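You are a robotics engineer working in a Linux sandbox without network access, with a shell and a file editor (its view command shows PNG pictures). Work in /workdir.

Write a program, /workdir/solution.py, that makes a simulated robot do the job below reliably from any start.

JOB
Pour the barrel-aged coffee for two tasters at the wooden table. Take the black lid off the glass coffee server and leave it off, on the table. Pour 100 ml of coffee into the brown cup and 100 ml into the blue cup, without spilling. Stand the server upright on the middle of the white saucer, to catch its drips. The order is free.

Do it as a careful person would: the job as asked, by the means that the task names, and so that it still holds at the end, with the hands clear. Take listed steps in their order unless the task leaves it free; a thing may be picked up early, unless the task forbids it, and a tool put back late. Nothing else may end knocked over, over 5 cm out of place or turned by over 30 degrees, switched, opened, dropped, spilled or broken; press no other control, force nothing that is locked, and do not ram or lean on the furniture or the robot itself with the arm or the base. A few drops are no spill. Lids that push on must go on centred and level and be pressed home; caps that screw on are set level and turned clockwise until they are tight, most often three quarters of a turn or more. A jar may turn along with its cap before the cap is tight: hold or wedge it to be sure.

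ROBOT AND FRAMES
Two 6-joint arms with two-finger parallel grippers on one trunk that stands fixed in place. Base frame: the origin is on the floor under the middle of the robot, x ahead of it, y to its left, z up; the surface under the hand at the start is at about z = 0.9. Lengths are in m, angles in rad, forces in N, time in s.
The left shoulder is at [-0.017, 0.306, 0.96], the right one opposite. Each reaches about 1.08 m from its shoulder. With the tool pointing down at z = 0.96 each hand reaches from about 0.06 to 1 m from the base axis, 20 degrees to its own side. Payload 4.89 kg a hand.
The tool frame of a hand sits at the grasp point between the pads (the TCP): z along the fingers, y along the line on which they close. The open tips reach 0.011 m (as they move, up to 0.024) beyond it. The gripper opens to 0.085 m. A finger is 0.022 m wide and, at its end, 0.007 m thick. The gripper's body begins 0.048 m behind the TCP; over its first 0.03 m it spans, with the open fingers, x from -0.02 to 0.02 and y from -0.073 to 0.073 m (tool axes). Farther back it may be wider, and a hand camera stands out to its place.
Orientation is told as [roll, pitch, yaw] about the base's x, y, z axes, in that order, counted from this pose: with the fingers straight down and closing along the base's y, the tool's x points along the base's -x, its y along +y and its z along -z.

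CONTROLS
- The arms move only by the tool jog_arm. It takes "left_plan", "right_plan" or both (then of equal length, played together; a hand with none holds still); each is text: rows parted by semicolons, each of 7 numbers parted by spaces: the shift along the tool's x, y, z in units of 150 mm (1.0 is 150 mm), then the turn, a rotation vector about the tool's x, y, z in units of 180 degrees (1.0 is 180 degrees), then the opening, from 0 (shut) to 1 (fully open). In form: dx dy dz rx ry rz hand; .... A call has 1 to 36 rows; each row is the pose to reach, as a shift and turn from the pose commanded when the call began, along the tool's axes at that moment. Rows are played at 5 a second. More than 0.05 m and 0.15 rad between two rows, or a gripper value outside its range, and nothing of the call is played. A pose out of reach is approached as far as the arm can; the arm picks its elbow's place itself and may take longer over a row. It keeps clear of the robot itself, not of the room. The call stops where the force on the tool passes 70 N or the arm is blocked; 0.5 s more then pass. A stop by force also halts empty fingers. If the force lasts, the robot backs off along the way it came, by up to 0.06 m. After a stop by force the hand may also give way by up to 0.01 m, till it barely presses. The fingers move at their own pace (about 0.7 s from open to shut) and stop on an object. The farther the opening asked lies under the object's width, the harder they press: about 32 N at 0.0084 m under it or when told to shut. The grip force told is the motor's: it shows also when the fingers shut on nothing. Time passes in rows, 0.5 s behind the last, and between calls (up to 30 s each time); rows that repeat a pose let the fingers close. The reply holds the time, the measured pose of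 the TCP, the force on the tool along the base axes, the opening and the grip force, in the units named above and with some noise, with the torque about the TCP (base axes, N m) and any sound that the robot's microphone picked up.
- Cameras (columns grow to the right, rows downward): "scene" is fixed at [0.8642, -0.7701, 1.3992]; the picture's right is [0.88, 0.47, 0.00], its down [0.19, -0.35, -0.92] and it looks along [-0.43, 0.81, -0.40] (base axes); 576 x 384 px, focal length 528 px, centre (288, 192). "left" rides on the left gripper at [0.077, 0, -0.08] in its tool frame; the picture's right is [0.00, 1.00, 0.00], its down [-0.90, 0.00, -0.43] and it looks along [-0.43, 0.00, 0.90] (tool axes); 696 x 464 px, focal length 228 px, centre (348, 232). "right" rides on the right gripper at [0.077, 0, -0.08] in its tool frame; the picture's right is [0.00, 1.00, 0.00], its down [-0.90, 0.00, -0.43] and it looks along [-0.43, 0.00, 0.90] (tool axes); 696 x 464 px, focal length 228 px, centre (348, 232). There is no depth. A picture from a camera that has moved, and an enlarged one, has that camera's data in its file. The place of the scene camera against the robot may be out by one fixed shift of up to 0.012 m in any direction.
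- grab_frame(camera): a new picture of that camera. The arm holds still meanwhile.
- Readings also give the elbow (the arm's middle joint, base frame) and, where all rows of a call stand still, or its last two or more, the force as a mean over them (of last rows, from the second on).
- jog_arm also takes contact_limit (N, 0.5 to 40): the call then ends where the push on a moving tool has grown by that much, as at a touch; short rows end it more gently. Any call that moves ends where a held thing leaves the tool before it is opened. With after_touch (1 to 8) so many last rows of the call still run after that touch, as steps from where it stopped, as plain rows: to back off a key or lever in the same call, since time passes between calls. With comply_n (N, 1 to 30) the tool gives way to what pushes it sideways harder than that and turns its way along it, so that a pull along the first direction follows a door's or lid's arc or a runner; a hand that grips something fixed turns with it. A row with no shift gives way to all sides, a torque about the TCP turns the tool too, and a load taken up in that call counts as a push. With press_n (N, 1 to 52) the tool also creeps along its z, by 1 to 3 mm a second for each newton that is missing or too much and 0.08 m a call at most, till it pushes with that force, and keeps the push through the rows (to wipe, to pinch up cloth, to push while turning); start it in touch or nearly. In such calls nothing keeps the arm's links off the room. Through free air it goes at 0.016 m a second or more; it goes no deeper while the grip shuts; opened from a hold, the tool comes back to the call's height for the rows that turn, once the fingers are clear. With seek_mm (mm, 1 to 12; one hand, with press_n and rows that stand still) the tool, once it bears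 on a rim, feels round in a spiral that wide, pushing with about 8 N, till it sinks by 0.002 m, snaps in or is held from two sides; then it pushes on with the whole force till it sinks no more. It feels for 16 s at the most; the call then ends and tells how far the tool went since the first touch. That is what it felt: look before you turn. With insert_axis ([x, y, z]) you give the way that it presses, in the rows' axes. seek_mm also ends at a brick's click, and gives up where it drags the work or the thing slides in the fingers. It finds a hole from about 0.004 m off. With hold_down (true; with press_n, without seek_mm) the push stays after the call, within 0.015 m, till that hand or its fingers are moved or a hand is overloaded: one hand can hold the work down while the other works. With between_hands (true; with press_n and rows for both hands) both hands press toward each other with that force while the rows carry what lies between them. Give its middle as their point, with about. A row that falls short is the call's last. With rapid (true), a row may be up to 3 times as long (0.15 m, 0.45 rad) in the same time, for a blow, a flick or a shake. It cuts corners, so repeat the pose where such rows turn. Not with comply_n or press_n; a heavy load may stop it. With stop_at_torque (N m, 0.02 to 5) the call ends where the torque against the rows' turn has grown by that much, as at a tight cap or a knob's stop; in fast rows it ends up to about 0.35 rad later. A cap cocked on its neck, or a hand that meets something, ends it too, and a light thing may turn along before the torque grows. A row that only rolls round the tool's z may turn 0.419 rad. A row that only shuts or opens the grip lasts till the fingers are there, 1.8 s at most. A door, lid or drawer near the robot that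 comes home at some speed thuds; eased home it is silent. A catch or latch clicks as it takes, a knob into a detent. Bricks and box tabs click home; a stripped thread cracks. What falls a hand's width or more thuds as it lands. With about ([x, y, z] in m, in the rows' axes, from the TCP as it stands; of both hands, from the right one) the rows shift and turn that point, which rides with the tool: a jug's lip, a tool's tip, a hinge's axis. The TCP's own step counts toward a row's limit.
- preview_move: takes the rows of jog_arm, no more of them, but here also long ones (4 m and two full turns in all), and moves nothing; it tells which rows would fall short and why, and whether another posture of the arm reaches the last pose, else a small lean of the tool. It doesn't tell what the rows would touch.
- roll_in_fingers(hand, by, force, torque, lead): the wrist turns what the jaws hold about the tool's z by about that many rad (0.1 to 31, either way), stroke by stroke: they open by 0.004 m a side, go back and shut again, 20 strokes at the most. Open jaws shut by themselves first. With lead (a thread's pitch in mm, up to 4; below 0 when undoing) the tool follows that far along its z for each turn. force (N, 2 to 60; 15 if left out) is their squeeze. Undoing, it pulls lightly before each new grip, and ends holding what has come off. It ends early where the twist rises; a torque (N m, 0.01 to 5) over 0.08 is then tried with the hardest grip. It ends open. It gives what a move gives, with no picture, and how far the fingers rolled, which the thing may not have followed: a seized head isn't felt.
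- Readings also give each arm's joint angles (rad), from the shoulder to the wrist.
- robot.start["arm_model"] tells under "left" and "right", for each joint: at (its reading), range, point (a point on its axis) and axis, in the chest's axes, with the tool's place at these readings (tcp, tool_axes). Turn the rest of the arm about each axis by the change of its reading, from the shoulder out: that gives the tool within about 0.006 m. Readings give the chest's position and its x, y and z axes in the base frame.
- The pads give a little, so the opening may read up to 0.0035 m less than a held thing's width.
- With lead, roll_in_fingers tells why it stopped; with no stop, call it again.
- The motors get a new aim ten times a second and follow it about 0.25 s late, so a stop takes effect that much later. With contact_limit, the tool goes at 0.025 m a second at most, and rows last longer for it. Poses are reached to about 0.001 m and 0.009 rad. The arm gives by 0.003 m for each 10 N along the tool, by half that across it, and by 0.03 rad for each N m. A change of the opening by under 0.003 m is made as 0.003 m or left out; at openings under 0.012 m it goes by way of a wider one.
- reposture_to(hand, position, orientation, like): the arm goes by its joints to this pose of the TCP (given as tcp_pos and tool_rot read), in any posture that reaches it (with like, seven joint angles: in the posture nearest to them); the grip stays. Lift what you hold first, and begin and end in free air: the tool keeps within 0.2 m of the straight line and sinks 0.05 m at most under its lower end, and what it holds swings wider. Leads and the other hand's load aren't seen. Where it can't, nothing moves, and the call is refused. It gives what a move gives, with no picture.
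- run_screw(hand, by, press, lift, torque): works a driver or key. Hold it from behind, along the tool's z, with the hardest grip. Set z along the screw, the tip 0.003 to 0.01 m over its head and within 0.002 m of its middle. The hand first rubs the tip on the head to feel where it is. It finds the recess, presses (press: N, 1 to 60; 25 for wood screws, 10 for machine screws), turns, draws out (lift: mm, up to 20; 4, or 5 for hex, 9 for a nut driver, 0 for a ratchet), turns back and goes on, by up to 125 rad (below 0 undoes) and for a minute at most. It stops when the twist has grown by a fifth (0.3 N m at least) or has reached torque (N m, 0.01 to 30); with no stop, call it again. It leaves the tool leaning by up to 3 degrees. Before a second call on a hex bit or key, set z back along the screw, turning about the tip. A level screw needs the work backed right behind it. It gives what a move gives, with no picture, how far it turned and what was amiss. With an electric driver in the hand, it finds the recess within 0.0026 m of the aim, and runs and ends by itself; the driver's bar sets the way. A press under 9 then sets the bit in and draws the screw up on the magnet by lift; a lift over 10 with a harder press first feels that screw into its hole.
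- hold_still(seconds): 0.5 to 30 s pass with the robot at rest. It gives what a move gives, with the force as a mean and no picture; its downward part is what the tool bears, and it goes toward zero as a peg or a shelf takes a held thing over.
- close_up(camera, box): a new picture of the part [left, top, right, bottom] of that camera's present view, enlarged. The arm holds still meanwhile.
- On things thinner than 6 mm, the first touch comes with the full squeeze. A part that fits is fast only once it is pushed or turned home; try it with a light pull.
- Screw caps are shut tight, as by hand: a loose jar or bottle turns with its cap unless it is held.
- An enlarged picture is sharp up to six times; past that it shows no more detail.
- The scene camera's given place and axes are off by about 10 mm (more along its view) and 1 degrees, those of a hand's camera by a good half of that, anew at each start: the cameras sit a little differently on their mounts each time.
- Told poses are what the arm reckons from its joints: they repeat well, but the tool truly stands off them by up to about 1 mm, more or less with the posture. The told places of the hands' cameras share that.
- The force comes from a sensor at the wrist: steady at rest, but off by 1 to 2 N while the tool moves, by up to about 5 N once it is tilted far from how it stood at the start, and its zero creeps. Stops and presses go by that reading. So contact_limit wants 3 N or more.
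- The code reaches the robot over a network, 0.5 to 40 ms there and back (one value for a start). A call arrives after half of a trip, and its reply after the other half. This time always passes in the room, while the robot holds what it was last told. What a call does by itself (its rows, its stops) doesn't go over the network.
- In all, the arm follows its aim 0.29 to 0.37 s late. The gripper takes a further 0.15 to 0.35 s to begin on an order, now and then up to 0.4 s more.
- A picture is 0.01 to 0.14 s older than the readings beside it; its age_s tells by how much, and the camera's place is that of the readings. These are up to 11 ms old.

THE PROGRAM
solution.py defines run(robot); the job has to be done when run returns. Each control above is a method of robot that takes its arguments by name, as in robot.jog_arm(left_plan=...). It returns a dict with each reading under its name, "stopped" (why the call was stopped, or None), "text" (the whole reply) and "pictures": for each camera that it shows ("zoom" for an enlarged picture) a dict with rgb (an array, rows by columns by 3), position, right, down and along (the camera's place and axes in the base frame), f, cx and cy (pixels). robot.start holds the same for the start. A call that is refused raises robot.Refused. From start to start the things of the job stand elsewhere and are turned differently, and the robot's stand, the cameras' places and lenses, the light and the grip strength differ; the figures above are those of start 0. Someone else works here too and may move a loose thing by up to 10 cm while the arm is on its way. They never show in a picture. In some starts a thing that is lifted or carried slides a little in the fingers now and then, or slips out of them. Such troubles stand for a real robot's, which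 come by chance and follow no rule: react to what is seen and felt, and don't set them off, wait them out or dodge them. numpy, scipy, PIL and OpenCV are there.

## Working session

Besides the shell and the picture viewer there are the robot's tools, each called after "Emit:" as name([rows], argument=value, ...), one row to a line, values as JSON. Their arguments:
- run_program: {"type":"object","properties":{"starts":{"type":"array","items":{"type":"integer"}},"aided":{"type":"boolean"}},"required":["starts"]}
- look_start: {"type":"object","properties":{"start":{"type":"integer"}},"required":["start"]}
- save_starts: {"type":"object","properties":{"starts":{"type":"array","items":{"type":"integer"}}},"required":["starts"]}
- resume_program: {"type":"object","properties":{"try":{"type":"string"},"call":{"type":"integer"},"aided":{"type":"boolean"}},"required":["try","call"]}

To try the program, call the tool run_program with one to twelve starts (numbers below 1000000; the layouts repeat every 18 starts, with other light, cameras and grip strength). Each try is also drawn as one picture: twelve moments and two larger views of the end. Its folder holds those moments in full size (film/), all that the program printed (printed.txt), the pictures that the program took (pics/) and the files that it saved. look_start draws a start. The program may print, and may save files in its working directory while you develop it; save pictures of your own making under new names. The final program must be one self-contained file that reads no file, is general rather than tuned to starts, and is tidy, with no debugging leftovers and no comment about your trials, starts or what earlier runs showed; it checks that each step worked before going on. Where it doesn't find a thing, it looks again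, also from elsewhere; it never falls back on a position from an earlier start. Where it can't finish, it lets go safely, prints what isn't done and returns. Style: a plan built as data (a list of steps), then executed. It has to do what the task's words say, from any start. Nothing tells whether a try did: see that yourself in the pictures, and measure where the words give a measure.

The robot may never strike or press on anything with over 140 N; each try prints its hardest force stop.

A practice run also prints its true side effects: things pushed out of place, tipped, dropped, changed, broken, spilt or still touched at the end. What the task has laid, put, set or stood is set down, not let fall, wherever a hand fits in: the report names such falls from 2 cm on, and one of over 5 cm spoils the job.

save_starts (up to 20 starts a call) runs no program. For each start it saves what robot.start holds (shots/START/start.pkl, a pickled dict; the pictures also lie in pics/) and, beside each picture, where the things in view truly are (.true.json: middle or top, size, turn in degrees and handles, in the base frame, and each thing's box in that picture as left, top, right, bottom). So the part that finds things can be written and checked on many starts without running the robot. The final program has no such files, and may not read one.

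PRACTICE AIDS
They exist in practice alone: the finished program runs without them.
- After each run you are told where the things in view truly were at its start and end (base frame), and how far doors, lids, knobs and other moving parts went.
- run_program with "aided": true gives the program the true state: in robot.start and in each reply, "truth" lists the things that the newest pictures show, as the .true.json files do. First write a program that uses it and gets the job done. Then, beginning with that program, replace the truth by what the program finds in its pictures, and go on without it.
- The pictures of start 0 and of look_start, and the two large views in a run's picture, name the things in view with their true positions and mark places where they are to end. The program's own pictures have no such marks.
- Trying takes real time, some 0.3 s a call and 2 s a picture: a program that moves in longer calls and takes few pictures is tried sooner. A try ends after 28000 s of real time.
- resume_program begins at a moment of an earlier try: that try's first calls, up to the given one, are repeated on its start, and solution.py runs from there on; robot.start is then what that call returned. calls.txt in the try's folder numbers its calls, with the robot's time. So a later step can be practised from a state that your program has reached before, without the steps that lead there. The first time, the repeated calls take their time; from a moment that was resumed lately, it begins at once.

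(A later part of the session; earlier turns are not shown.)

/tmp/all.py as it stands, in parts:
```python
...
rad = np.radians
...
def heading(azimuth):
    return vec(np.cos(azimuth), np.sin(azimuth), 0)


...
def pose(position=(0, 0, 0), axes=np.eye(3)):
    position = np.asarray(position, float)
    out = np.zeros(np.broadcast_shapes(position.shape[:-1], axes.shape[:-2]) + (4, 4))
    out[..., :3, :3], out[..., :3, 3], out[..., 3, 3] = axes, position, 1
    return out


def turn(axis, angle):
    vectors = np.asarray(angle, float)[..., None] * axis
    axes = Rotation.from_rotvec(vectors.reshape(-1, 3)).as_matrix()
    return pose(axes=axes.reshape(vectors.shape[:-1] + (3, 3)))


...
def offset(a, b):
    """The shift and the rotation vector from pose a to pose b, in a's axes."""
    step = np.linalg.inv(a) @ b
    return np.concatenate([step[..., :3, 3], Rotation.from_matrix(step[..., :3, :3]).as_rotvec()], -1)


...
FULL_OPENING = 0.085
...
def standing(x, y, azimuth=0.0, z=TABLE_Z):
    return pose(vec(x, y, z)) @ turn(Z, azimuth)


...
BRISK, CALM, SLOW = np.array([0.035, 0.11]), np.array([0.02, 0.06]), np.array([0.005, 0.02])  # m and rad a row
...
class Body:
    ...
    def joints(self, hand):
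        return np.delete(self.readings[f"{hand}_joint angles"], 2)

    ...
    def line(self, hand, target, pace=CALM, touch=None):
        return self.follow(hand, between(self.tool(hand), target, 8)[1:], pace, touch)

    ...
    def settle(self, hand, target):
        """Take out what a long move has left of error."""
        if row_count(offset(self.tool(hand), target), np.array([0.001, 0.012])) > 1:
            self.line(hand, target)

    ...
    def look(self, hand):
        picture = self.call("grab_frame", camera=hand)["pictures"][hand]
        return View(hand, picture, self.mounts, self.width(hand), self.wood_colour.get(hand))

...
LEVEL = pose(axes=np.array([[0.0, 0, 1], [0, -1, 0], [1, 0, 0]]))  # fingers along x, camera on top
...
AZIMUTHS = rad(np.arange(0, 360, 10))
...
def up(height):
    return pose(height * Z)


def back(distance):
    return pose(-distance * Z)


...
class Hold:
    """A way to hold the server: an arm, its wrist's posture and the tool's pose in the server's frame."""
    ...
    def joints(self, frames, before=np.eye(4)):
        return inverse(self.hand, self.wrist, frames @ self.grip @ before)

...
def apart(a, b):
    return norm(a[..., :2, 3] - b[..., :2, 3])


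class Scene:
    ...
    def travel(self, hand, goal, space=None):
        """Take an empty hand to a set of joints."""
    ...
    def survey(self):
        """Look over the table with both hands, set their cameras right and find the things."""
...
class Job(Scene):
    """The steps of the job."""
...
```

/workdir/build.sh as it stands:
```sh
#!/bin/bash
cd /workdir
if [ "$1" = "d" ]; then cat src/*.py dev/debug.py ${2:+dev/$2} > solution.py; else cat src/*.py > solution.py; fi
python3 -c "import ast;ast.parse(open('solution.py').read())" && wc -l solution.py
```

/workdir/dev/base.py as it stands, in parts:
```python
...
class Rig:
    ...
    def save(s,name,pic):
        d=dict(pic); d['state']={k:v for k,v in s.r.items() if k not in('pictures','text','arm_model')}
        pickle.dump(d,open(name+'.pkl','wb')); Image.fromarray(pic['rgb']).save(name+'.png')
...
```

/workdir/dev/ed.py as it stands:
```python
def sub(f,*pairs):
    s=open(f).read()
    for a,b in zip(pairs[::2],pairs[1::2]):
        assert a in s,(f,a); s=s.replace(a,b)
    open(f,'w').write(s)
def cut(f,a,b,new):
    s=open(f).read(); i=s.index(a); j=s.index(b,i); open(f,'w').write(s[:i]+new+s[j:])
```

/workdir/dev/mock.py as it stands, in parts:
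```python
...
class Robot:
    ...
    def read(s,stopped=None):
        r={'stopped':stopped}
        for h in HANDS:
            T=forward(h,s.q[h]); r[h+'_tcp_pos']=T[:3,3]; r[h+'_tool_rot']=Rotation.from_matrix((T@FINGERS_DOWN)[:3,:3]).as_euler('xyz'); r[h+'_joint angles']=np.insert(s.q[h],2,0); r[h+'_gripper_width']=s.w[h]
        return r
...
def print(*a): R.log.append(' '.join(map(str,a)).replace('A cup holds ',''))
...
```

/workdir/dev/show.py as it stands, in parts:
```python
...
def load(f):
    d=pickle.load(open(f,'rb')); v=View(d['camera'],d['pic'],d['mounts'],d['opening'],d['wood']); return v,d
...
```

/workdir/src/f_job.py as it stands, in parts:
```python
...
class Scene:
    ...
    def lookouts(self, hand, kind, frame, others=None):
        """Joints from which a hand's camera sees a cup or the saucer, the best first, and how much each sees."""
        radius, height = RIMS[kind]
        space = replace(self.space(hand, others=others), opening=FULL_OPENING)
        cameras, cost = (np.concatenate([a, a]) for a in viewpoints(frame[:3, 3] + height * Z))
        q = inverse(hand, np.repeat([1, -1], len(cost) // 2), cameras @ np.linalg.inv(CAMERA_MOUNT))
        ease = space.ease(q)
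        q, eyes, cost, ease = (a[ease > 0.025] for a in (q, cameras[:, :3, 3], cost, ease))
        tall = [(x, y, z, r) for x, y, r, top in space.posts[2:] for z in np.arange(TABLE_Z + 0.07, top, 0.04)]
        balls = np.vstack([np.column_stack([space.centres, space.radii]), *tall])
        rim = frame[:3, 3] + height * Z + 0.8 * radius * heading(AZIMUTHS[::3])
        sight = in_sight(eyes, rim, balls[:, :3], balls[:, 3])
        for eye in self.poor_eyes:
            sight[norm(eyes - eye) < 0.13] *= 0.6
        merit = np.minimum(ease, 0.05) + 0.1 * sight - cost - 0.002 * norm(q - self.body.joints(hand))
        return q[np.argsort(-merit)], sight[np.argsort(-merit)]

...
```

Emit:
save_starts(starts=[29,47,25,18])

```text
shots/29: start.pkl, pics/000_scene.true.json, pics/000_right.true.json, pics/000_left.true.json
shots/47: start.pkl, pics/000_scene.true.json, pics/000_right.true.json, pics/000_left.true.json
shots/25: start.pkl, pics/000_scene.true.json, pics/000_right.true.json, pics/000_left.true.json
shots/18: start.pkl, pics/000_scene.true.json, pics/000_right.true.json, pics/000_left.true.json
```

```bash
cd /workdir && python3 - <<'EOF'
import pickle,numpy as np,json
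np.set_printoptions(precision=2,suppress=True)
for i in (11,29,47,7,25,0,18):
    s=pickle.load(open(f'shots/{i}/start.pkl','rb')); p=s['pictures']['scene']
    print(i,np.array(p['position']),round(p['f']),[(t['name'][-6:],np.round(t['centre'][:2],3).tolist(),t.get('yaw')) for t in json.load(open(f'shots/{i}/pics/000_scene.true.json'))['things'] if t['name'][-3:] in('cup','ver','bag','cer')])
EOF
```

```text
11 [ 1.53 -0.19  1.48] 397 [('server', [0.907, 0.151], 152.0), ('ee cup', [1.002, -0.045], -35.0), ('ee cup', [1.03, -0.216], 11.0), ('saucer', [0.397, 0.02], 76.0)]
29 [ 0.99 -0.92  1.26] 504 [('server', [0.907, 0.151], 152.0), ('ee cup', [1.002, -0.046], -35.0), ('ee cup', [1.03, -0.216], 11.0), ('saucer', [0.397, 0.02], 76.0)]
47 [ 1.43 -0.52  1.37] 442 [('server', [0.907, 0.151], 152.0), ('ee cup', [1.002, -0.046], -35.0), ('ee cup', [1.03, -0.216], 11.0), ('saucer', [0.397, 0.02], 76.0), ('ee bag', [0.892, -0.287], -109.0)]
7 [1.15 0.76 1.26] 524 [('server', [0.797, 0.154], -128.0), ('ee cup', [1.036, -0.084], 116.0), ('ee cup', [0.791, -0.21], 40.0), ('saucer', [0.385, -0.077], -128.0)]
25 [ 1.34 -0.6   1.34] 489 [('server', [0.797, 0.154], -128.0), ('ee cup', [1.036, -0.084], 116.0), ('ee cup', [0.791, -0.21], 40.0), ('saucer', [0.385, -0.077], -128.0)]
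0 [ 0.86 -0.77  1.4 ] 528 [('server', [0.525, -0.283], 171.0), ('ee cup', [0.336, -0.238], 143.0), ('ee cup', [0.36, 0.107], -69.0), ('saucer', [0.718, 0.096], -116.0), ('ee bag', [0.508, 0.242], 71.0)]
18 [ 0.79 -0.79  1.4 ] 528 [('server', [0.525, -0.284], 171.0), ('ee cup', [0.335, -0.238], 143.0), ('ee cup', [0.36, 0.107], -69.0), ('saucer', [0.718, 0.096], -116.0), ('ee bag', [0.508, 0.242], 71.0)]
```

```bash
cd /workdir && python3 - <<'EOF'
exec(open('dev/ed.py').read())
sub('src/f_job.py',"0.8 * radius * heading(AZIMUTHS[::3])","(radius - 0.005) * heading(AZIMUTHS[::3])")
EOF
./build.sh d
```

```text
1503 solution.py
```

Emit:
run_program(starts=[0,1,3,7,14,17], aided=true)

```text
start 0: the program ran to its end; ended at 400 s after 168 calls; force stops 0; side effects: none; picture: runs/020_start0/film.png
truly, at the start (base frame, m): coffee server middle [0.525, -0.283, 0.96], turned 171.0 degrees; coffee cup middle [0.336, -0.238, 0.929], turned 143.0 degrees; coffee cup middle [0.36, 0.107, 0.929], turned -69.0 degrees; saucer middle [0.718, 0.096, 0.91], turned -116.0 degrees; server lid middle [0.514, -0.282, 1.017], turned 171.0 degrees; coffee bag middle [0.508, 0.242, 0.992], turned 71.0 degrees
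truly, at the end (base frame, m): coffee server middle [0.71, 0.093, 0.97], turned 27.0 degrees; coffee cup middle [0.336, -0.238, 0.929], turned 143.0 degrees; coffee cup middle [0.36, 0.107, 0.929], turned -69.0 degrees; saucer middle [0.719, 0.096, 0.91], turned -115.0 degrees; coffee bag middle [0.508, 0.242, 0.992], turned 71.0 degrees
truly, parts that move: kitchen scale tare button slides from 0 (shut) to 2 (open) mm: -0 at the start, -0 to -0 on the way, -0 at the end
Could not pour 100 ml into one cup: a finger met the handle.
A cup holds 101 ml.
A cup holds 99 ml.
Done.

start 1: the program ran to its end; ended at 301 s after 131 calls; force stops 0; side effects: none; picture: runs/020_start1/film.png
truly, at the start (base frame, m): coffee server middle [0.764, 0.206, 0.96], turned 105.0 degrees; coffee cup middle [0.981, 0.033, 0.929], turned 128.0 degrees; coffee cup middle [0.695, -0.121, 0.929], turned -81.0 degrees; saucer middle [0.366, -0.048, 0.91], turned 10.0 degrees; kitchen scale middle [0.56, 0.23, 0.909], turned -90.0 degrees; kitchen scale tare button middle [0.474, 0.175, 0.919], slid to -0.0 (shut 0.0, open 0.002); server lid middle [0.761, 0.217, 1.017], turned 105.0 degrees; teaspoon middle [0.57, -0.23, 0.907], turned -6.0 degrees
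truly, at the end (base frame, m): coffee server middle [0.356, -0.053, 0.971], turned 19.0 degrees; coffee cup middle [0.981, 0.033, 0.929], turned 128.0 degrees; coffee cup middle [0.695, -0.121, 0.929], turned -81.0 degrees; saucer middle [0.366, -0.049, 0.91], turned 11.0 degrees
truly, parts that move: kitchen scale tare button slides from 0 (shut) to 2 (open) mm: -0 at the start, -0 to -0 on the way, -0 at the end
A cup holds 101 ml.
A cup holds 101 ml.
Done.

start 3: the program ran to its end; ended at 528 s after 226 calls; force stops 0; side effects: none; picture: runs/020_start3/film.png
truly, at the start (base frame, m): coffee server middle [0.634, 0.107, 0.96], turned -161.0 degrees; coffee cup middle [0.288, 0.05, 0.929], turned 121.0 degrees; coffee cup middle [0.345, 0.322, 0.929], turned 101.0 degrees; saucer middle [0.942, 0.055, 0.91], turned 58.0 degrees; coffee bag middle [0.508, 0.381, 0.992], turned 71.0 degrees; server lid middle [0.624, 0.103, 1.017], turned -161.0 degrees
truly, at the end (base frame, m): coffee server middle [0.934, 0.067, 0.971], turned -57.0 degrees; coffee cup middle [0.288, 0.05, 0.929], turned 122.0 degrees; coffee cup middle [0.345, 0.322, 0.929], turned 101.0 degrees; saucer middle [0.942, 0.056, 0.91], turned 59.0 degrees; coffee bag middle [0.508, 0.381, 0.992], turned 71.0 degrees
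truly, parts that move: kitchen scale tare button slides from 0 (shut) to 2 (open) mm: -0 at the start, -0 to -0 on the way, -0 at the end
Could not pour 100 ml into one cup: a finger met the handle.
Could not pour 100 ml into one cup: a finger met the handle.
A cup holds 99 ml.
A cup holds 99 ml.
Done.

start 7: the program ran to its end; ended at 289 s after 128 calls; force stops 0; side effects: none; picture: runs/020_start7/film.png
truly, at the start (base frame, m): coffee server middle [0.797, 0.154, 0.96], turned -128.0 degrees; coffee cup middle [1.036, -0.084, 0.929], turned 116.0 degrees; coffee cup middle [0.791, -0.21, 0.929], turned 40.0 degrees; saucer middle [0.385, -0.077, 0.91], turned -128.0 degrees; teaspoon middle [0.57, -0.33, 0.907], turned -6.0 degrees; kitchen scale tare button middle [0.474, 0.075, 0.919], slid to -0.0 (shut 0.0, open 0.002); kitchen scale middle [0.56, 0.13, 0.909], turned -90.0 degrees
truly, at the end (base frame, m): coffee server middle [0.628, -0.048, 0.96], turned -159.0 degrees; coffee cup middle [1.036, -0.084, 0.929], turned 116.0 degrees; coffee cup middle [0.791, -0.21, 0.929], turned 40.0 degrees; saucer middle [0.385, -0.077, 0.91], turned -128.0 degrees; teaspoon middle [0.57, -0.33, 0.907], turned -6.0 degrees
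truly, parts that move: kitchen scale tare button slides from 0 (shut) to 2 (open) mm: -0 at the start, -0 to -0 on the way, -0 at the end
A cup holds 99 ml.
Could not pour 100 ml into the other cup: the right arm fell short of its aim.
Could not pour 100 ml into the other cup: the right arm fell short of its aim.
Could not pour 100 ml into the other cup: the right arm fell short of its aim.
Could not pour 100 ml into the other cup: the right arm fell short of its aim.
Could not pour 100 ml into the other cup: the right arm fell short of its aim.
Not done: pour 100 ml into the other cup; stand the server on the middle of the saucer; take the hands clear.

start 14: the program ran to its end; ended at 451 s after 190 calls; force stops 0; side effects: none; picture: runs/020_start14/film.png
truly, at the start (base frame, m): coffee server middle [0.87, 0.207, 0.96], turned 117.0 degrees; coffee cup middle [0.977, -0.024, 0.929], turned -43.0 degrees; coffee cup middle [0.754, 0.029, 0.929], turned -171.0 degrees; saucer middle [0.282, -0.075, 0.91], turned -90.0 degrees; kitchen scale tare button middle [0.474, 0.175, 0.919], slid to -0.0 (shut 0.0, open 0.002); kitchen scale middle [0.56, 0.23, 0.909], turned -90.0 degrees; teaspoon middle [0.57, -0.23, 0.907], turned -6.0 degrees
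truly, at the end (base frame, m): coffee server middle [0.289, -0.083, 0.971], turned 113.0 degrees; coffee cup middle [0.977, -0.024, 0.929], turned -43.0 degrees; coffee cup middle [0.754, 0.029, 0.929], turned -171.0 degrees; saucer middle [0.282, -0.075, 0.91], turned -91.0 degrees; kitchen scale tare button middle [0.474, 0.175, 0.919], slid to -0.0 (shut 0.0, open 0.002); kitchen scale middle [0.56, 0.23, 0.909], turned -90.0 degrees
truly, parts that move: kitchen scale tare button slides from 0 (shut) to 2 (open) mm: -0 at the start, -0 to -0 on the way, -0 at the end
Could not pour 100 ml into one cup: stopped in row 20 (left hand): the held thing left the tool; the commanded pose is now the measured one.
A cup holds 105 ml.
A cup holds 98 ml.
Done.

start 17: the program ran to its end; ended at 336 s after 144 calls; force stops 0; side effects: none; picture: runs/020_start17/film.png
truly, at the start (base frame, m): coffee server middle [0.442, -0.155, 0.96], turned -13.0 degrees; coffee cup middle [0.279, 0.354, 0.929], turned -116.0 degrees; coffee cup middle [0.567, 0.155, 0.929], turned -154.0 degrees; saucer middle [0.965, 0.057, 0.91], turned -44.0 degrees; server lid middle [0.453, -0.158, 1.017], turned -13.0 degrees; coffee bag middle [0.508, 0.367, 0.992], turned 71.0 degrees; teaspoon middle [0.83, 0.23, 0.907], turned 174.0 degrees; kitchen scale middle [0.84, -0.23, 0.909], turned 90.0 degrees
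truly, at the end (base frame, m): coffee server middle [0.966, 0.051, 0.97], turned 101.0 degrees; coffee cup middle [0.279, 0.354, 0.929], turned -116.0 degrees; coffee cup middle [0.567, 0.155, 0.929], turned -154.0 degrees; saucer middle [0.963, 0.059, 0.91], turned -48.0 degrees; coffee bag middle [0.508, 0.367, 0.992], turned 71.0 degrees
truly, parts that move: kitchen scale tare button slides from 0 (shut) to 2 (open) mm: -0 at the start, -0 to -0 on the way, -0 at the end
A cup holds 98 ml.
A cup holds 98 ml.
Done.
```

```bash
cd /workdir && cut -c1-230 runs/020_start0/log.txt | grep -v ' ml ' | head -70
```

```text
[24 55s] > identify
[24 55s] mounts 3 {'left': array([  7.577,   1.586,   0.993,  -3.489,  -5.623, -10.839]), 'right': array([ 8.013, -3.67 , -6.572,  4.178, 10.79 ,  6.813])}
[24 55s] stands right 10 0.5125 -0.2825 0.9000 az -8.8 tilt 0.0 share 0.60 moved [ 0.5 -4.5  0. ] [ 0.   0.  -8.8] T(0.5138 -0.2812 0.9000 az -9 tilt 0)
[24 55s] > grasp_lid right 0.5125 -0.2825 1.0355 az 180.0 tilt 180.0
[26 64s] fit lid 1 0.5120 -0.2830 1.0060 az -8.8 tilt 0.0 share 0.62 moved [-0.397 -0.62   0.   ] [ 0.  0. -0.] T(0.5140 -0.2820 1.0060 az -9 tilt 0)
[28 67s] STOP stopped in row 6 (right hand): the force on the tool changed by as much as was asked; the commanded  {'right': ([0.5123, -0.2831, 1.0343], [0.2, 0.1, 1.2], 0.0644)}
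[30 71s] grip right 0 -> 0.0452 [0.5124, -0.2825, 1.0394] [-1.5, 2.0, 1.7]
[30 71s] > lay_lid_down right
[31 75s] HEARD pop
[32 77s] STOP stopped in row 6 (right hand): the force on the tool changed by as much as was asked; the commanded  {'right': ([0.5082, -0.1227, 0.9326], [0.3, 0.1, 1.1], 0.0452)}
[33 79s] grip right 0.064 -> 0.0647 [0.5082, -0.1228, 0.9327] [0.1, 0.3, 0.1]
[35 82s] search lid [([0.508, -0.126], 0.82)]
[35 82s] fit lid 1 0.5078 -0.1239 0.9000 az 0.0 tilt 0.0 share 0.93 moved [-0.235  2.072  0.   ] [0. 0. 0.] T(0.5100 -0.1230 0.9000 az -9 tilt 0)
[35 82s] > pick_up_server
[35 82s] > reach_handle ('right', 1, (-1, 23, 0)) 0.019
[37 89s] stands right 1 0.5128 -0.2854 0.9000 az -8.4 tilt 0.0 share 0.65 moved [ 0.7 -2.8  0. ] [0.  0.  0.5] T(0.5138 -0.2822 0.9000 az -9 tilt 0)
[39 91s] stands right 1 0.5126 -0.2860 0.9000 az -7.9 tilt 0.0 share 0.55 moved [-0.1 -0.7  0. ] [0.  0.  0.5] T(0.5138 -0.2822 0.9000 az -9 tilt 0)
[40 94s] grip right 0.019 -> 0.0196 [0.5925, -0.2241, 1.0155] [0.6, -1.7, -0.2]
[42 97s] STOP stopped in row 8 (right hand): the force on the tool changed by as much as was asked; the commanded  {'right': ([0.5898, -0.2826, 0.9908], [0.0, -1.9, -0.4], 0.0196)}
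[42 97s] > let_go right 0.019
[43 99s] grip right 0.019 -> 0.0196 [0.5896, -0.2826, 0.9909] [-0.1, -1.9, -0.4]
[45 104s] grip right 0.085 -> 0.0852 [0.5928, -0.2174, 1.0173] [0.5, -1.4, -0.1]
[45 104s] ! reach_handle: a finger met the handle
[45 104s] ! pick_up_server: a finger met the handle
[69 163s] > identify
[69 163s] stands right 10 0.5109 -0.2861 0.9000 az -10.7 tilt 0.0 share 0.77 moved [-1.1 -0.1  0. ] [  0.    0.  -10.7] T(0.5129 -0.2850 0.9000 az -10 tilt 0)
[69 163s] > pick_up_server
[69 163s] > reach_handle ('right', 1, (-1, 23, 0)) 0.019
[71 176s] stands right 1 0.5117 -0.2877 0.9000 az -10.2 tilt 0.0 share 0.63 moved [ 1.1 -1.4  0. ] [0.  0.  0.5] T(0.5129 -0.2850 0.9000 az -10 tilt 0)
[73 177s] stands right 1 0.5110 -0.2886 0.9000 az -9.0 tilt 0.0 share 0.51 moved [-0.5 -1.   0. ] [0.  0.  1.3] T(0.5129 -0.2850 0.9000 az -10 tilt 0)
[74 180s] grip right 0.019 -> 0.0192 [0.5934, -0.2285, 1.0147] [0.0, -2.0, -0.1]
[77 186s] grip right 0 -> 0.0112 [0.5864, -0.2921, 0.9881] [-0.8, -0.8, -0.3]
[80 190s] held right 1 0.5133 -0.2900 1.0014 az -7.4 tilt 1.4 share 0.54 moved [ 2.  -0.8  1.6] [ 0.9 -0.9  1.4] T(0.5130 -0.2895 0.9990 az -13 tilt 0)
[80 190s] > carry 0.3946 -0.2420 0.9910 az -10.0 tilt 0.0
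[81 197s] > watch left cup 0.3237 -0.2295 0.9000 az 0.0 tilt 0.0
[83 202s] fit cup 1 0.3249 -0.2271 0.9000 az 0.0 tilt 0.0 share 0.89 moved [1.187 2.407 0.   ] [0. 0. 0.] T(0.3256 -0.2302 0.9000 az -37 tilt 0) T(0.3647 0.0949 0.9000 az 111 tilt 0)
[84 202s] held right 1 0.3949 -0.2418 0.9925 az -10.2 tilt 0.4 share 0.46 moved [0.1 0.3 0.5] [-0.2 -0.1 -0.1] T(0.3951 -0.2401 0.9880 az -15 tilt 1)
[123 281s] > carry 0.3286 0.0342 0.9910 az -120.0 tilt 0.0
[125 296s] > watch left cup 0.3646 0.0965 0.9000 az 0.0 tilt 0.0
[127 304s] fit cup 1 0.3656 0.0965 0.9000 az 0.0 tilt 0.0 share 0.94 moved [ 0.997 -0.055  0.   ] [0. 0. 0.] T(0.3256 -0.2302 0.9000 az -37 tilt 0) T(0.3647 0.0949 0.9000 az 111 tilt 0)
[128 304s] held right 1 0.3292 0.0293 0.9919 az -119.9 tilt 1.4 share 0.40 moved [2.6 2.9 1.3] [ 1.3 -0.4 -0.1] T(0.3295 0.0333 0.9880 az -125 tilt 1)
[153 361s] > carry 0.7177 0.0975 0.9990 az -150.0 tilt 0.0
[155 374s] > watch left saucer 0.7177 0.0975 0.9000 az 0.0 tilt 0.0
[157 378s] fit saucer 1 0.7182 0.0976 0.9000 az 0.0 tilt 0.0 share 0.62 moved [0.479 0.176 0.   ] [0. 0. 0.] T(0.7180 0.0960 0.9000 az 64 tilt 0)
[157 378s] > set_down 0.7182 0.0976 0.9090 az -150.0 tilt 0.0 <<run_path>.View object at 0x7f43f1291e10>
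[158 378s] held right 1 0.7181 0.1011 0.9976 az -150.1 tilt 1.4 share 0.58 moved [-2.  -1.1 -1.1] [-1.3  0.6 -0.3] T(0.7192 0.1010 0.9920 az -154 tilt 2)
[160 382s] STOP stopped in row 6 (right hand): the force on the tool changed by as much as was asked; the commanded  {'right': ([0.6581, 0.054, 0.997], [-0.2, 0.8, -1.4], 0.0112)}
[160 382s] > let_go right 0.019
[161 385s] grip right 0.019 -> 0.0192 [0.6577, 0.0544, 0.9974] [-1.0, -0.6, 1.4]
[163 390s] grip right 0.085 -> 0.0848 [0.6933, 0.0007, 1.023] [-0.8, 1.8, 0.6]
[164 390s] stands right 1 0.7162 0.1012 0.9090 az -151.4 tilt 0.0 share 0.45 moved [-0.1 -4.   0. ] [ 0.   0.  -1.4] T(0.7201 0.0981 0.9080 az -153 tilt 2)
[165 390s] fit saucer 1 0.7190 0.0976 0.9000 az 0.0 tilt 0.0 share 0.74 moved [ 0.838 -0.004  0.   ] [0. 0. 0.] T(0.7190 0.0960 0.9000 az 65 tilt 0)
```

```bash
cd /workdir && cut -c1-250 runs/020_start14/log.txt | sed -n 1,70p | grep -v 'fit cup 10\|fit saucer 10'
```

```text
[24 54s] > identify
[24 54s] mounts 3 {'left': array([-1.396, -2.766,  4.254, -4.049,  2.724,  6.49 ]), 'right': array([ -0.655,  -3.429,  -3.588,   6.786, -12.394,   7.172])}
[24 54s] stands right 10 0.8668 0.2182 0.9000 az -63.4 tilt 0.0 share 0.68 moved [2.8 4.2 0. ] [  0.    0.  -63.4] T(0.8649 0.2171 0.9000 az -63 tilt 0)
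[24 54s] > grasp_lid left 0.8644 0.2182 1.0369 az -180.0 tilt 172.0
[26 65s] fit lid 1 0.8647 0.2175 1.0060 az -63.4 tilt 0.0 share 0.85 moved [-0.385 -2.149  0.   ] [0. 0. 0.] T(0.8650 0.2170 1.0060 az -63 tilt 0)
[29 70s] STOP stopped in row 6 (left hand): the force on the tool changed by as much as was asked; the commanded p {'left': ([0.8629, 0.2177, 1.0357], [0.2, -0.7, 1.4], 0.0644)}
[31 73s] HEARD pop
[31 73s] grip left 0 -> 0.0452 [0.8623, 0.2174, 1.0408] [0.5, -0.4, 2.1]
[31 73s] > lay_lid_down left
[33 79s] STOP stopped in row 6 (left hand): the force on the tool changed by as much as was asked; the commanded p {'left': ([0.7562, 0.333, 0.9344], [0.0, 0.0, 0.7], 0.0452)}
[34 82s] grip left 0.064 -> 0.064 [0.7552, 0.3334, 0.9344] [0.2, -0.8, 0.4]
[36 84s] search lid [([0.756, 0.334], 0.82)]
[36 84s] fit lid 1 0.7563 0.3337 0.9000 az 0.0 tilt 0.0 share 0.96 moved [ 0.292 -0.309  0.   ] [0. 0. 0.] T(0.7570 0.3330 0.9000 az -63 tilt 0)
[36 84s] > pick_up_server
[36 84s] > reach_handle ('left', 1, (1, 23, 0)) 0.019
[38 93s] stands left 1 0.8639 0.2195 0.9000 az -63.4 tilt 0.0 share 0.64 moved [-2.5 -2.1  0. ] [ 0.  0. -0.] T(0.8639 0.2181 0.9000 az -63 tilt 0)
[40 95s] stands left 1 0.8649 0.2195 0.9000 az -63.9 tilt 0.0 share 0.56 moved [0.4 1.  0. ] [ 0.   0.  -0.5] T(0.8639 0.2181 0.9000 az -63 tilt 0)
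[41 97s] grip left 0.019 -> 0.0192 [0.8304, 0.124, 1.0156] [0.3, -2.7, -0.2]
[43 101s] STOP stopped in row 10 (left hand): the force on the tool changed by as much as was asked; the commanded  {'left': ([0.888, 0.1468, 0.9894], [0.3, -2.7, 0.2], 0.0192)}
[44 103s] grip left 0 -> 0.0112 [0.888, 0.1469, 0.9892] [0.4, -2.1, 0.1]
[47 107s] held left 1 0.8658 0.2177 1.0004 az -65.9 tilt 1.1 share 0.51 moved [ 1.8  3.1 -0.3] [-0.  -1.2 -2.1] T(0.8665 0.2179 0.9970 az -61 tilt 1)
[47 107s] > carry 0.7402 -0.0448 0.9910 az -90.0 tilt 0.0
[48 113s] > watch right cup 0.7402 0.0272 0.9000 az 0.0 tilt 0.0
[50 119s] fit cup 1 0.7389 0.0264 0.9000 az 0.0 tilt 0.0 share 0.94 moved [-1.35  -0.762  0.   ] [0. 0. 0.] T(0.9865 -0.0329 0.9000 az 137 tilt 0) T(0.7412 0.0270 0.9000 az 9 tilt 0)
[51 119s] held left 1 0.7457 -0.0536 0.9831 az -92.3 tilt 5.5 share 0.55 moved [ 8.6  5.8 -7.7] [ 1.1 -5.4 -2.2] T(0.7460 -0.0487 0.9740 az -85 tilt 6)
[52 119s] ml 0.0 tilt 5.50 [6] w 0.012
[55 128s] ml 0.0 tilt 45.46 [40] w 0.0112
[57 132s] ml 0.0 tilt 48.85 [42] w 0.0108
[59 135s] ml 0.0 tilt 52.52 [44] w 0.0104
[61 138s] ml 0.0 tilt 55.95 [47] w 0.0104
[63 142s] ml 0.0 tilt 59.28 [50] w 0.0104
[65 145s] ml 0.0 tilt 63.08 [54] w 0.0104
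[67 148s] ml 0.0 tilt 66.42 [57] w 0.0104
[69 152s] ml 0.0 tilt 70.05 [60] w 0.0104
[71 155s] ml 29.8 tilt 73.53 [64] w 0.0104
[73 160s] ml 34.2 tilt 73.53 [64] w 0.0104
[75 163s] ml 74.9 tilt 76.84 [67] w 0.0104
[77 168s] ml 67.0 tilt 76.84 [67] w 0.0104
[79 171s] ml 98.1 tilt 79.21 [69] w 0.0104
[81 176s] ml 91.7 tilt 79.21 [69] w 0.0104
[83 179s] ml 109.2 tilt 80.15 [70] w 0.0104
[85 184s] ml 100.3 tilt 80.15 [70] w 0.0104
[86 188s] STOP stopped in row 20 (left hand): the held thing left the tool; the commanded pose is now the measured  {'left': ([0.7297, -0.1257, 1.0945], [0.5, -3.4, -0.5], 0.0)}
[86 188s] > let_go left 0.019
[87 191s] grip left 0.019 -> 0.0189 [0.7297, -0.1259, 1.0943] [0.7, -3.4, -0.4]
[89 196s] grip left 0.085 -> 0.0852 [0.6657, -0.1216, 1.1221] [1.2, -3.7, -1.1]
[113 259s] > identify
[113 259s] stands right 10 0.7878 -0.1489 0.9000 az -34.5 tilt 0.0 share 0.71 moved [-0.2  1.1  0. ] [  0.    0.  -34.5] T(0.7876 -0.1477 0.9000 az -34 tilt 0)
[113 259s] > pick_up_server
[113 259s] > slide_server
[113 259s] > reach_handle ('right', 1, None) 0.03
[115 272s] stands right 1 0.7868 -0.1491 0.9000 az -34.7 tilt 0.0 share 0.56 moved [-0.7 -0.8  0. ] [ 0.   0.  -0.1] T(0.7876 -0.1477 0.9000 az -34 tilt 0)
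[117 274s] stands right 1 0.7880 -0.1492 0.9000 az -35.0 tilt 0.0 share 0.43 moved [1.  0.6 0. ] [ 0.   0.  -0.3] T(0.7876 -0.1477 0.9000 az -34 tilt 0)
[118 277s] grip right 0.03 -> 0.0304 [0.8187, -0.171, 1.0718] [0.6, 0.5, 0.7]
[121 283s] grip right 0 -> 0.0096 [0.8434, -0.1889, 1.0087] [1.2, 0.6, 1.6]
[122 286s] > let_go right 0.03
[123 288s] grip right 0.03 -> 0.0304 [0.7742, -0.1886, 1.0091] [1.0, 0.6, 0.4]
[125 294s] grip right 0.085 -> 0.0848 [0.7588, -0.1632, 1.0728] [0.6, 0.4, 0.6]
[126 294s] stands right 1 0.7401 -0.1314 0.9000 az -60.5 tilt 0.0 share 0.45 moved [ 0.8 -0.6  0. ] [ 0.   0.  -0.4] T(0.7403 -0.1292 0.9000 az -60 tilt 0)
[128 299s] > reach_handle ('right', -1, (1, 8, 0)) 0.019
[132 310s] stands right 1 0.7410 -0.1284 0.9000 az -61.1 tilt 0.0 share 0.57 moved [-2.2  2.3  0. ] [ 0.   0.  -0.6] T(0.7403 -0.1292 0.9000 az -60 tilt 0)
[134 312s] stands right 1 0.7416 -0.1289 0.9000 az -61.2 tilt 0.0 share 0.56 moved [0.7 0.2 0. ] [ 0.   0.  -0.1] T(0.7403 -0.1292 0.9000 az -60 tilt 0)
[135 314s] grip right 0.019 -> 0.0189 [0.7089, -0.2307, 0.9957] [-0.6, 2.2, -1.6]
[138 321s] grip right 0 -> 0.0112 [0.7707, -0.2007, 0.9859] [0.0, 0.9, -1.2]
[141 324s] held right 1 0.7435 -0.1310 1.0031 az -59.6 tilt 2.1 share 0.58 moved [2.5 1.1 2.7] [ 1.8 -1.5  1.5] T(0.7432 -0.1293 0.9970 az -59 tilt 2)
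[141 324s] > carry 0.7764 -0.0352 0.9910 az -60.0 tilt 0.0
[142 328s] > watch left cup 0.7404 0.0271 0.9000 az 0.0 tilt 0.0
[144 333s] fit cup 1 0.7410 0.0287 0.9000 az 0.0 tilt 0.0 share 0.92 moved [0.551 1.543 0.   ] [0. 0. 0.] T(0.9865 -0.0329 0.9000 az 137 tilt 0) T(0.7412 0.0270 0.9000 az 9 tilt 0)
[145 333s] held right 1 0.7764 -0.0351 0.9903 az -59.3 tilt 0.4 share 0.61 moved [ 0.3 -0.2 -0.3] [0.3 0.1 0.7] T(0.7782 -0.0333 0.9870 az -59 tilt 1)
[146 333s] ml 104.8 tilt 0.41 [1] w 0.0108
```

```bash
cd /workdir && ls runs/020_start14 runs/020_start14/film runs/020_start14/pics | head -120 | tr '\n' ' '; sed -n 44,54p runs/020_start14/calls.txt | cut -c1-260; sed -n 84,88p runs/020_start14/calls.txt | cut -c1-260
```

```text
runs/020_start14: calls.txt film film.png log.txt pics printed.txt solution.py survey1.pkl survey2.pkl v026_lid.pkl v036_lid.pkl v036_searchlid.pkl v038_server.pkl v040_server.pkl v047_server.pkl v050_cup.pkl v051_server.pkl v052_level.pkl v055_level.pkl v057_level.pkl v059_level.pkl v061_level.pkl v063_level.pkl v065_level.pkl v067_level.pkl v069_level.pkl v071_level.pkl v073_level.pkl v075_level.pkl v077_level.pkl v079_level.pkl v081_level.pkl v083_level.pkl v085_level.pkl v115_server.pkl v117_server.pkl v126_server.pkl v132_server.pkl v134_server.pkl v141_server.pkl v144_cup.pkl v145_server.pkl v146_level.pkl v153_cup.pkl v154_server.pkl v155_level.pkl v158_level.pkl v160_level.pkl v162_level.pkl v164_level.pkl v166_level.pkl v168_level.pkl v170_level.pkl v172_level.pkl v179_saucer.pkl v180_server.pkl v186_server.pkl v187_saucer.pkl  runs/020_start14/film: 00_0s.png 01_21s.png 02_54s.png 03_78s.png 04_105s.png 05_128s.png 06_168s.png 07_203s.png 08_259s.png 09_310s.png 10_395s.png 11_451s.png  runs/020_start14/pics: 000_left.json 000_left.png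 000_right.json 000_right.png 000_scene.json 000_scene.png 005_left.json 005_left.png 007_left.json 007_left.png 010_left.json 010_left.png 013_left.json 013_left.png 015_left.json 015_left.png 019_right.json 019_right.png 022_right.json 022_right.png 024_right.json 024_right.png 027_right.json 027_right.png 029_right.json 029_right.png 034_left.json 034_left.png 047_left.json 047_left.png 050_left.json 050_left.png 052_left.json 052_left.png 061_left.json 061_left.png 066_right.json 066_right.png 067_left.json 067_left.png 068_zoom.json 068_zoom.png 072_zoom.json 072_zoom.png 074_zoom.json 44 103.1 s jog_arm
45 104.7 s jog_arm
46 106.8 s jog_arm
47 106.8 s grab_frame
48 113.3 s jog_arm
49 119.3 s jog_arm
50 119.3 s grab_frame
51 119.3 s grab_frame
52 119.9 s close_up
53 125.0 s jog_arm
54 128.3 s jog_arm
84 183.9 s hold_still
85 183.9 s close_up
86 188.5 s jog_arm
87 190.6 s jog_arm
88 193.0 s jog_arm
```

View /workdir/runs/020_start14/film.png

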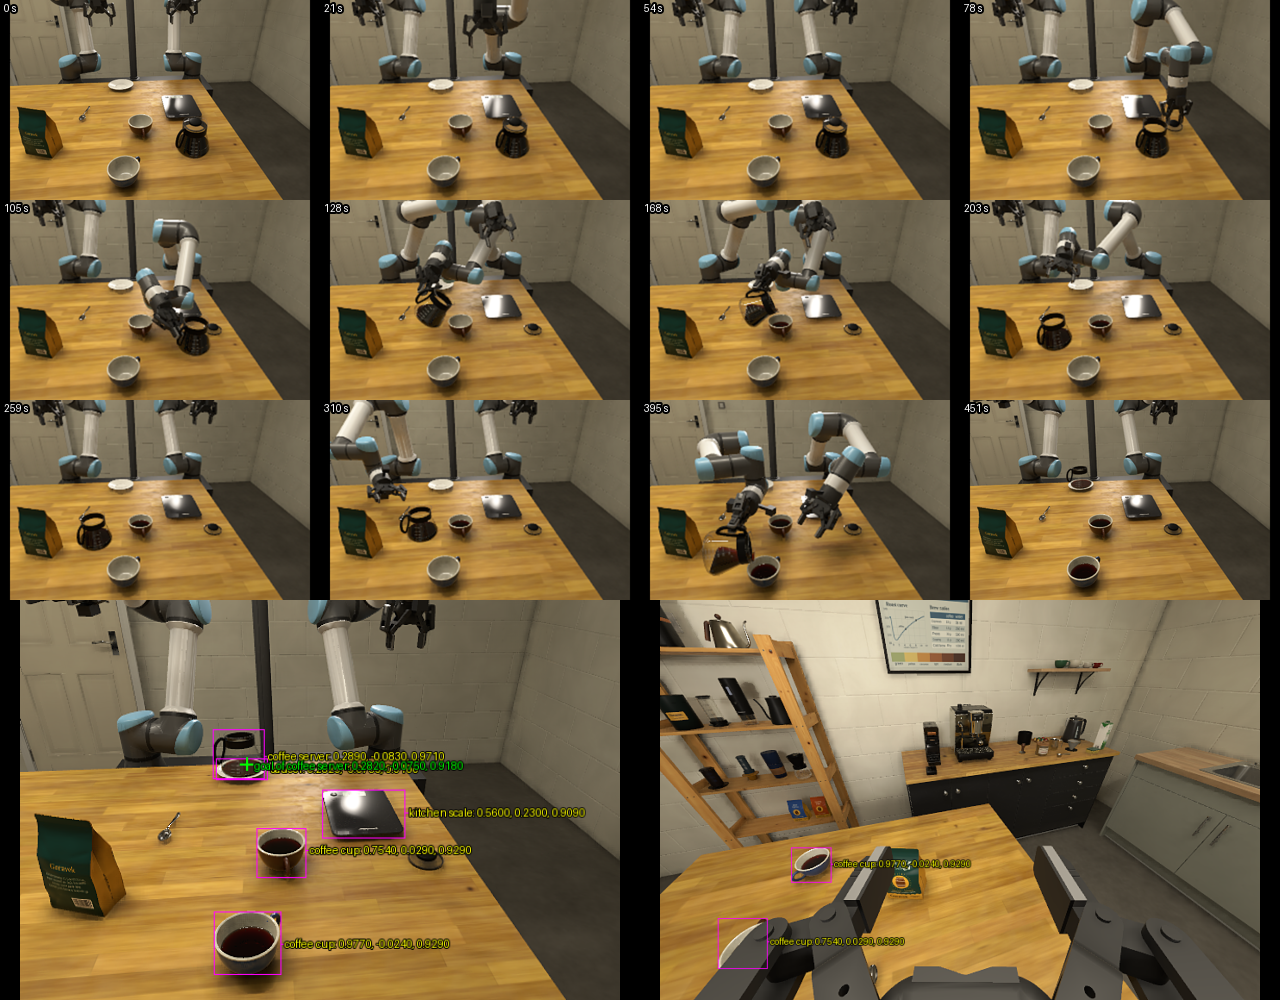

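```bash
cd /workdir && python3 - <<'EOF'
from PIL import Image
import pickle,numpy as np
ims=[]
for f in ('v047_server','v051_server','v050_cup'):
    d=pickle.load(open(f'runs/020_start14/{f}.pkl','rb')); im=Image.fromarray((255*(np.asarray(d['pic']['rgb'])/255)**0.7).astype(np.uint8))
    ims.append(im.crop((198,130,618,410)) if 'server' in f else im)
for f in ('05_128s','06_168s'):
    im=Image.open(f'runs/020_start14/film/{f}.png'); print(im.size); w,h=im.size; ims.append(im.crop((w*0.22,h*0.25,w*0.62,h*0.75)))
M=Image.new('RGB',(1500,666))
for i,im in enumerate(ims): M.paste(im.resize((500,333),Image.LANCZOS),(i%3*500,i//3*333))
M.save('dev/o.png')
for f in ('v040_server','v047_server','v051_server','v052_level','v055_level','v061_level','v085_level'):
    d=pickle.load(open(f'runs/020_start14/{f}.pkl','rb')); print(f,[t for t in d['truth'] if t['name']=='coffee server'])
EOF
```

```text
(640, 400)
(640, 400)
v040_server [{'name': 'coffee server', 'centre': [0.869, 0.208, 0.96], 'size': [0.147, 0.124, 0.119], 'yaw': 117.0, 'tilt': 0, 'foot_top_z': [0.9, 1.019], 'handles': [[0.899, 0.149, 0.97]]}]
v047_server [{'name': 'coffee server', 'centre': [0.872, 0.208, 1.058], 'size': [0.147, 0.124, 0.119], 'yaw': 119.0, 'tilt': 1, 'foot_top_z': [0.997, 1.119], 'handles': [[0.904, 0.151, 1.07]]}]
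v051_server [{'name': 'coffee server', 'centre': [0.747, -0.06, 1.041], 'size': [0.147, 0.124, 0.119], 'yaw': 95.0, 'tilt': 6, 'foot_top_z': [0.974, 1.109], 'handles': [[0.753, -0.125, 1.058]]}]
v052_level [{'name': 'coffee server', 'centre': [0.747, -0.061, 1.041], 'size': [0.147, 0.124, 0.119], 'yaw': 95.0, 'tilt': 6, 'foot_top_z': [0.974, 1.109], 'handles': [[0.753, -0.125, 1.058]]}]
v055_level [{'name': 'coffee server', 'centre': [0.746, -0.076, 1.036], 'size': [0.147, 0.124, 0.119], 'yaw': 96.0, 'tilt': 40, 'foot_top_z': [0.941, 1.13], 'handles': [[0.751, -0.119, 1.086]]}]
v061_level [{'name': 'coffee server', 'centre': [0.747, -0.069, 1.03], 'size': [0.147, 0.124, 0.119], 'yaw': 96.0, 'tilt': 47, 'foot_top_z': [0.934, 1.126], 'handles': [[0.751, -0.106, 1.085]]}]
v085_level [{'name': 'coffee server', 'centre': [0.747, -0.052, 1.04], 'size': [0.147, 0.124, 0.119], 'yaw': 101.0, 'tilt': 70, 'foot_top_z': [0.947, 1.132], 'handles': [[0.751, -0.065, 1.105]]}]
```

View /workdir/dev/o.png

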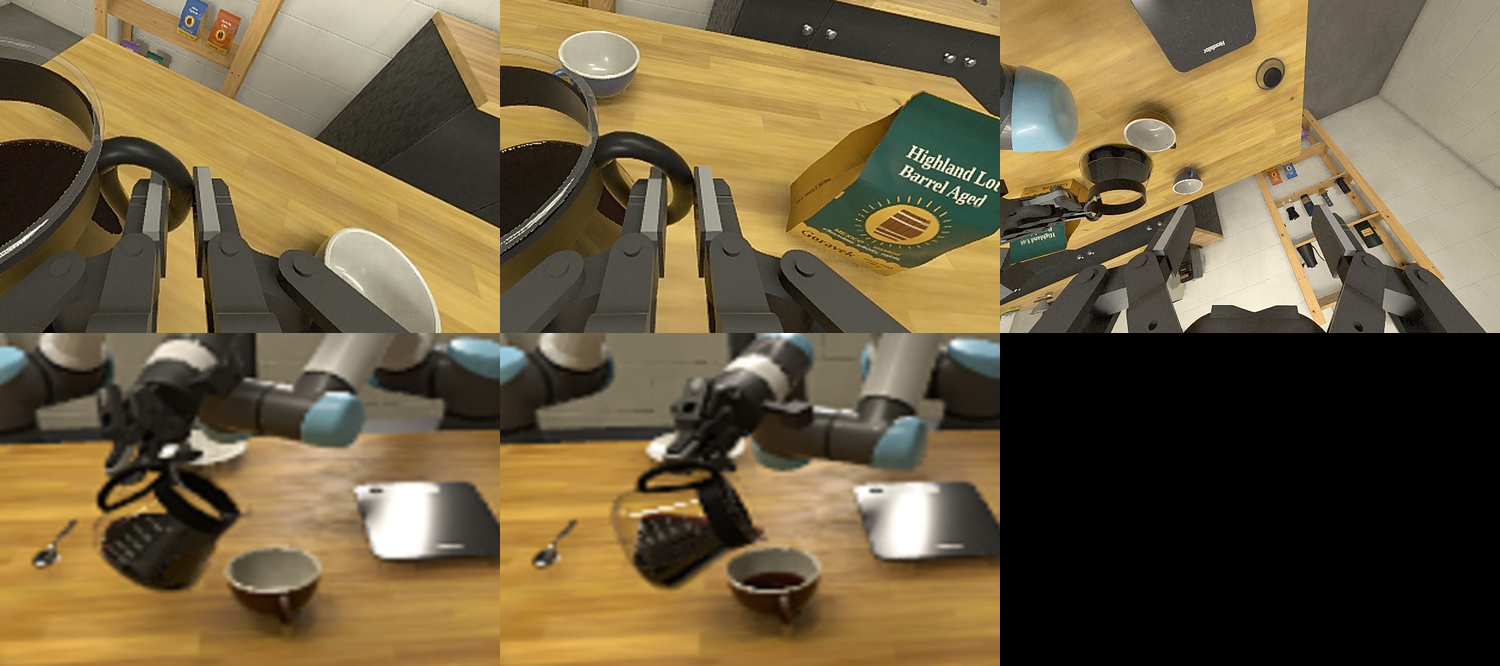

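```bash
cd /workdir && cat > dev/y3.py <<'EOF'

def truth_server(job, hand):
    v = job.body.look(hand); t = [t for t in v.truth if t['name'] == 'coffee server'][0]
    a = rad(t['yaw']); c = np.array(t['centre'][:2]) + 0.0113 * heading(a)[:2]
    return standing(*c, a + np.pi), t
def run(robot):
    job = Job(robot); job.survey(); body = job.body
    hand, side = 'right', -1
    for pitch, x, h, opening, roll in ((23, 0.0745, 0.085, 0.023, 12), (23, 0.0755, 0.080, 0.023, 12), (30, 0.0745, 0.085, 0.026, 12), (16, 0.0745, 0.085, 0.023, 12), (16, 0.076, 0.077, 0.021, 10)):
        grip = pose([x, 0, h]) @ turn(Y, -rad(roll)) @ turn(Z, side * np.pi / 2) @ turn(Y, rad(pitch)) @ LEVEL
        hold = Hold(hand, 1, grip)
        body.opening[hand] = FULL_OPENING
        if pitch == 23 and h == 0.085: job.travel(hand, hold.joints(up(0.04) @ job.server, back(0.08)))
        body.line(hand, job.server @ grip @ back(0.08))
        job.server, t0 = truth_server(job, hand)
        tool = job.server @ grip
        body.grip(hand, opening)
        body.line(hand, tool @ back(0.04)); body.settle(hand, tool @ back(0.04))
        out = []
        for d in (0.016, 0.009, 0.005, 0.001, -0.003, -0.007):
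            hit = body.line(hand, tool @ back(d), SLOW, touch=6)
            s, t = truth_server(job, hand)
            out.append('%d:%s%s' % (d * 1000, (offset(job.server, s)[[0, 1, 5]] * [1000, 1000, 57.3]).round().astype(int).tolist(), 'HIT' * hit))
            if hit or apart(s, job.server) > 0.003: break
        print(pitch, x, h, opening, *out)
        body.line(hand, tool @ back(0.08), SLOW * 2); job.server = s
EOF
./build.sh d y3.py
```

```text
1529 solution.py
```

Emit:
run_program(starts=[12], aided=true)

```text
start 12: the program crashed; ended at 68 s after 27 calls; force stops 0; side effects: none; picture: runs/021_start12/film.png
truly, at the start (base frame, m): coffee server middle [0.52, -0.073, 0.96], turned 132.0 degrees; coffee cup middle [0.308, 0.008, 0.929], turned -172.0 degrees; coffee cup middle [0.688, 0.127, 0.929], turned 90.0 degrees; saucer middle [0.857, -0.049, 0.91], turned -1.0 degrees; coffee bag middle [0.508, 0.217, 0.992], turned 71.0 degrees; server lid middle [0.513, -0.065, 1.017], turned 133.0 degrees
truly, at the end (base frame, m): coffee server middle [0.52, -0.073, 0.96], turned 132.0 degrees; coffee cup middle [0.308, 0.008, 0.929], turned -172.0 degrees; coffee cup middle [0.688, 0.127, 0.929], turned 90.0 degrees; saucer middle [0.857, -0.049, 0.91], turned -1.0 degrees; coffee bag middle [0.508, 0.217, 0.992], turned 71.0 degrees; server lid middle [0.513, -0.065, 1.017], turned 133.0 degrees
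truly, parts that move: kitchen scale tare button slides from 0 (shut) to 2 (open) mm: -0 at the start, -0 to -0 on the way, -0 at the end
Traceback (most recent call last):
  File "solution.py", line 1517, in run
    body.line(hand, job.server @ grip @ back(0.08))
    ~~~~~~~~~^^^^^^^^^^^^^^^^^^^^^^^^^^^^^^^^^^^^^^
  File "solution.py", line 620, in line
    return self.follow(hand, between(self.tool(hand), target, 8)[1:], pace, touch)
           ~~~~~~~~~~~^^^^^^^^^^^^^^^^^^^^^^^^^^^^^^^^^^^^^^^^^^^^^^^^^^^^^^^^^^^^
  File "solution.py", line 616, in follow
    raise Trouble(f"the {hand} arm fell short of its aim")
<run_path>.Trouble: the right arm fell short of its aim
```

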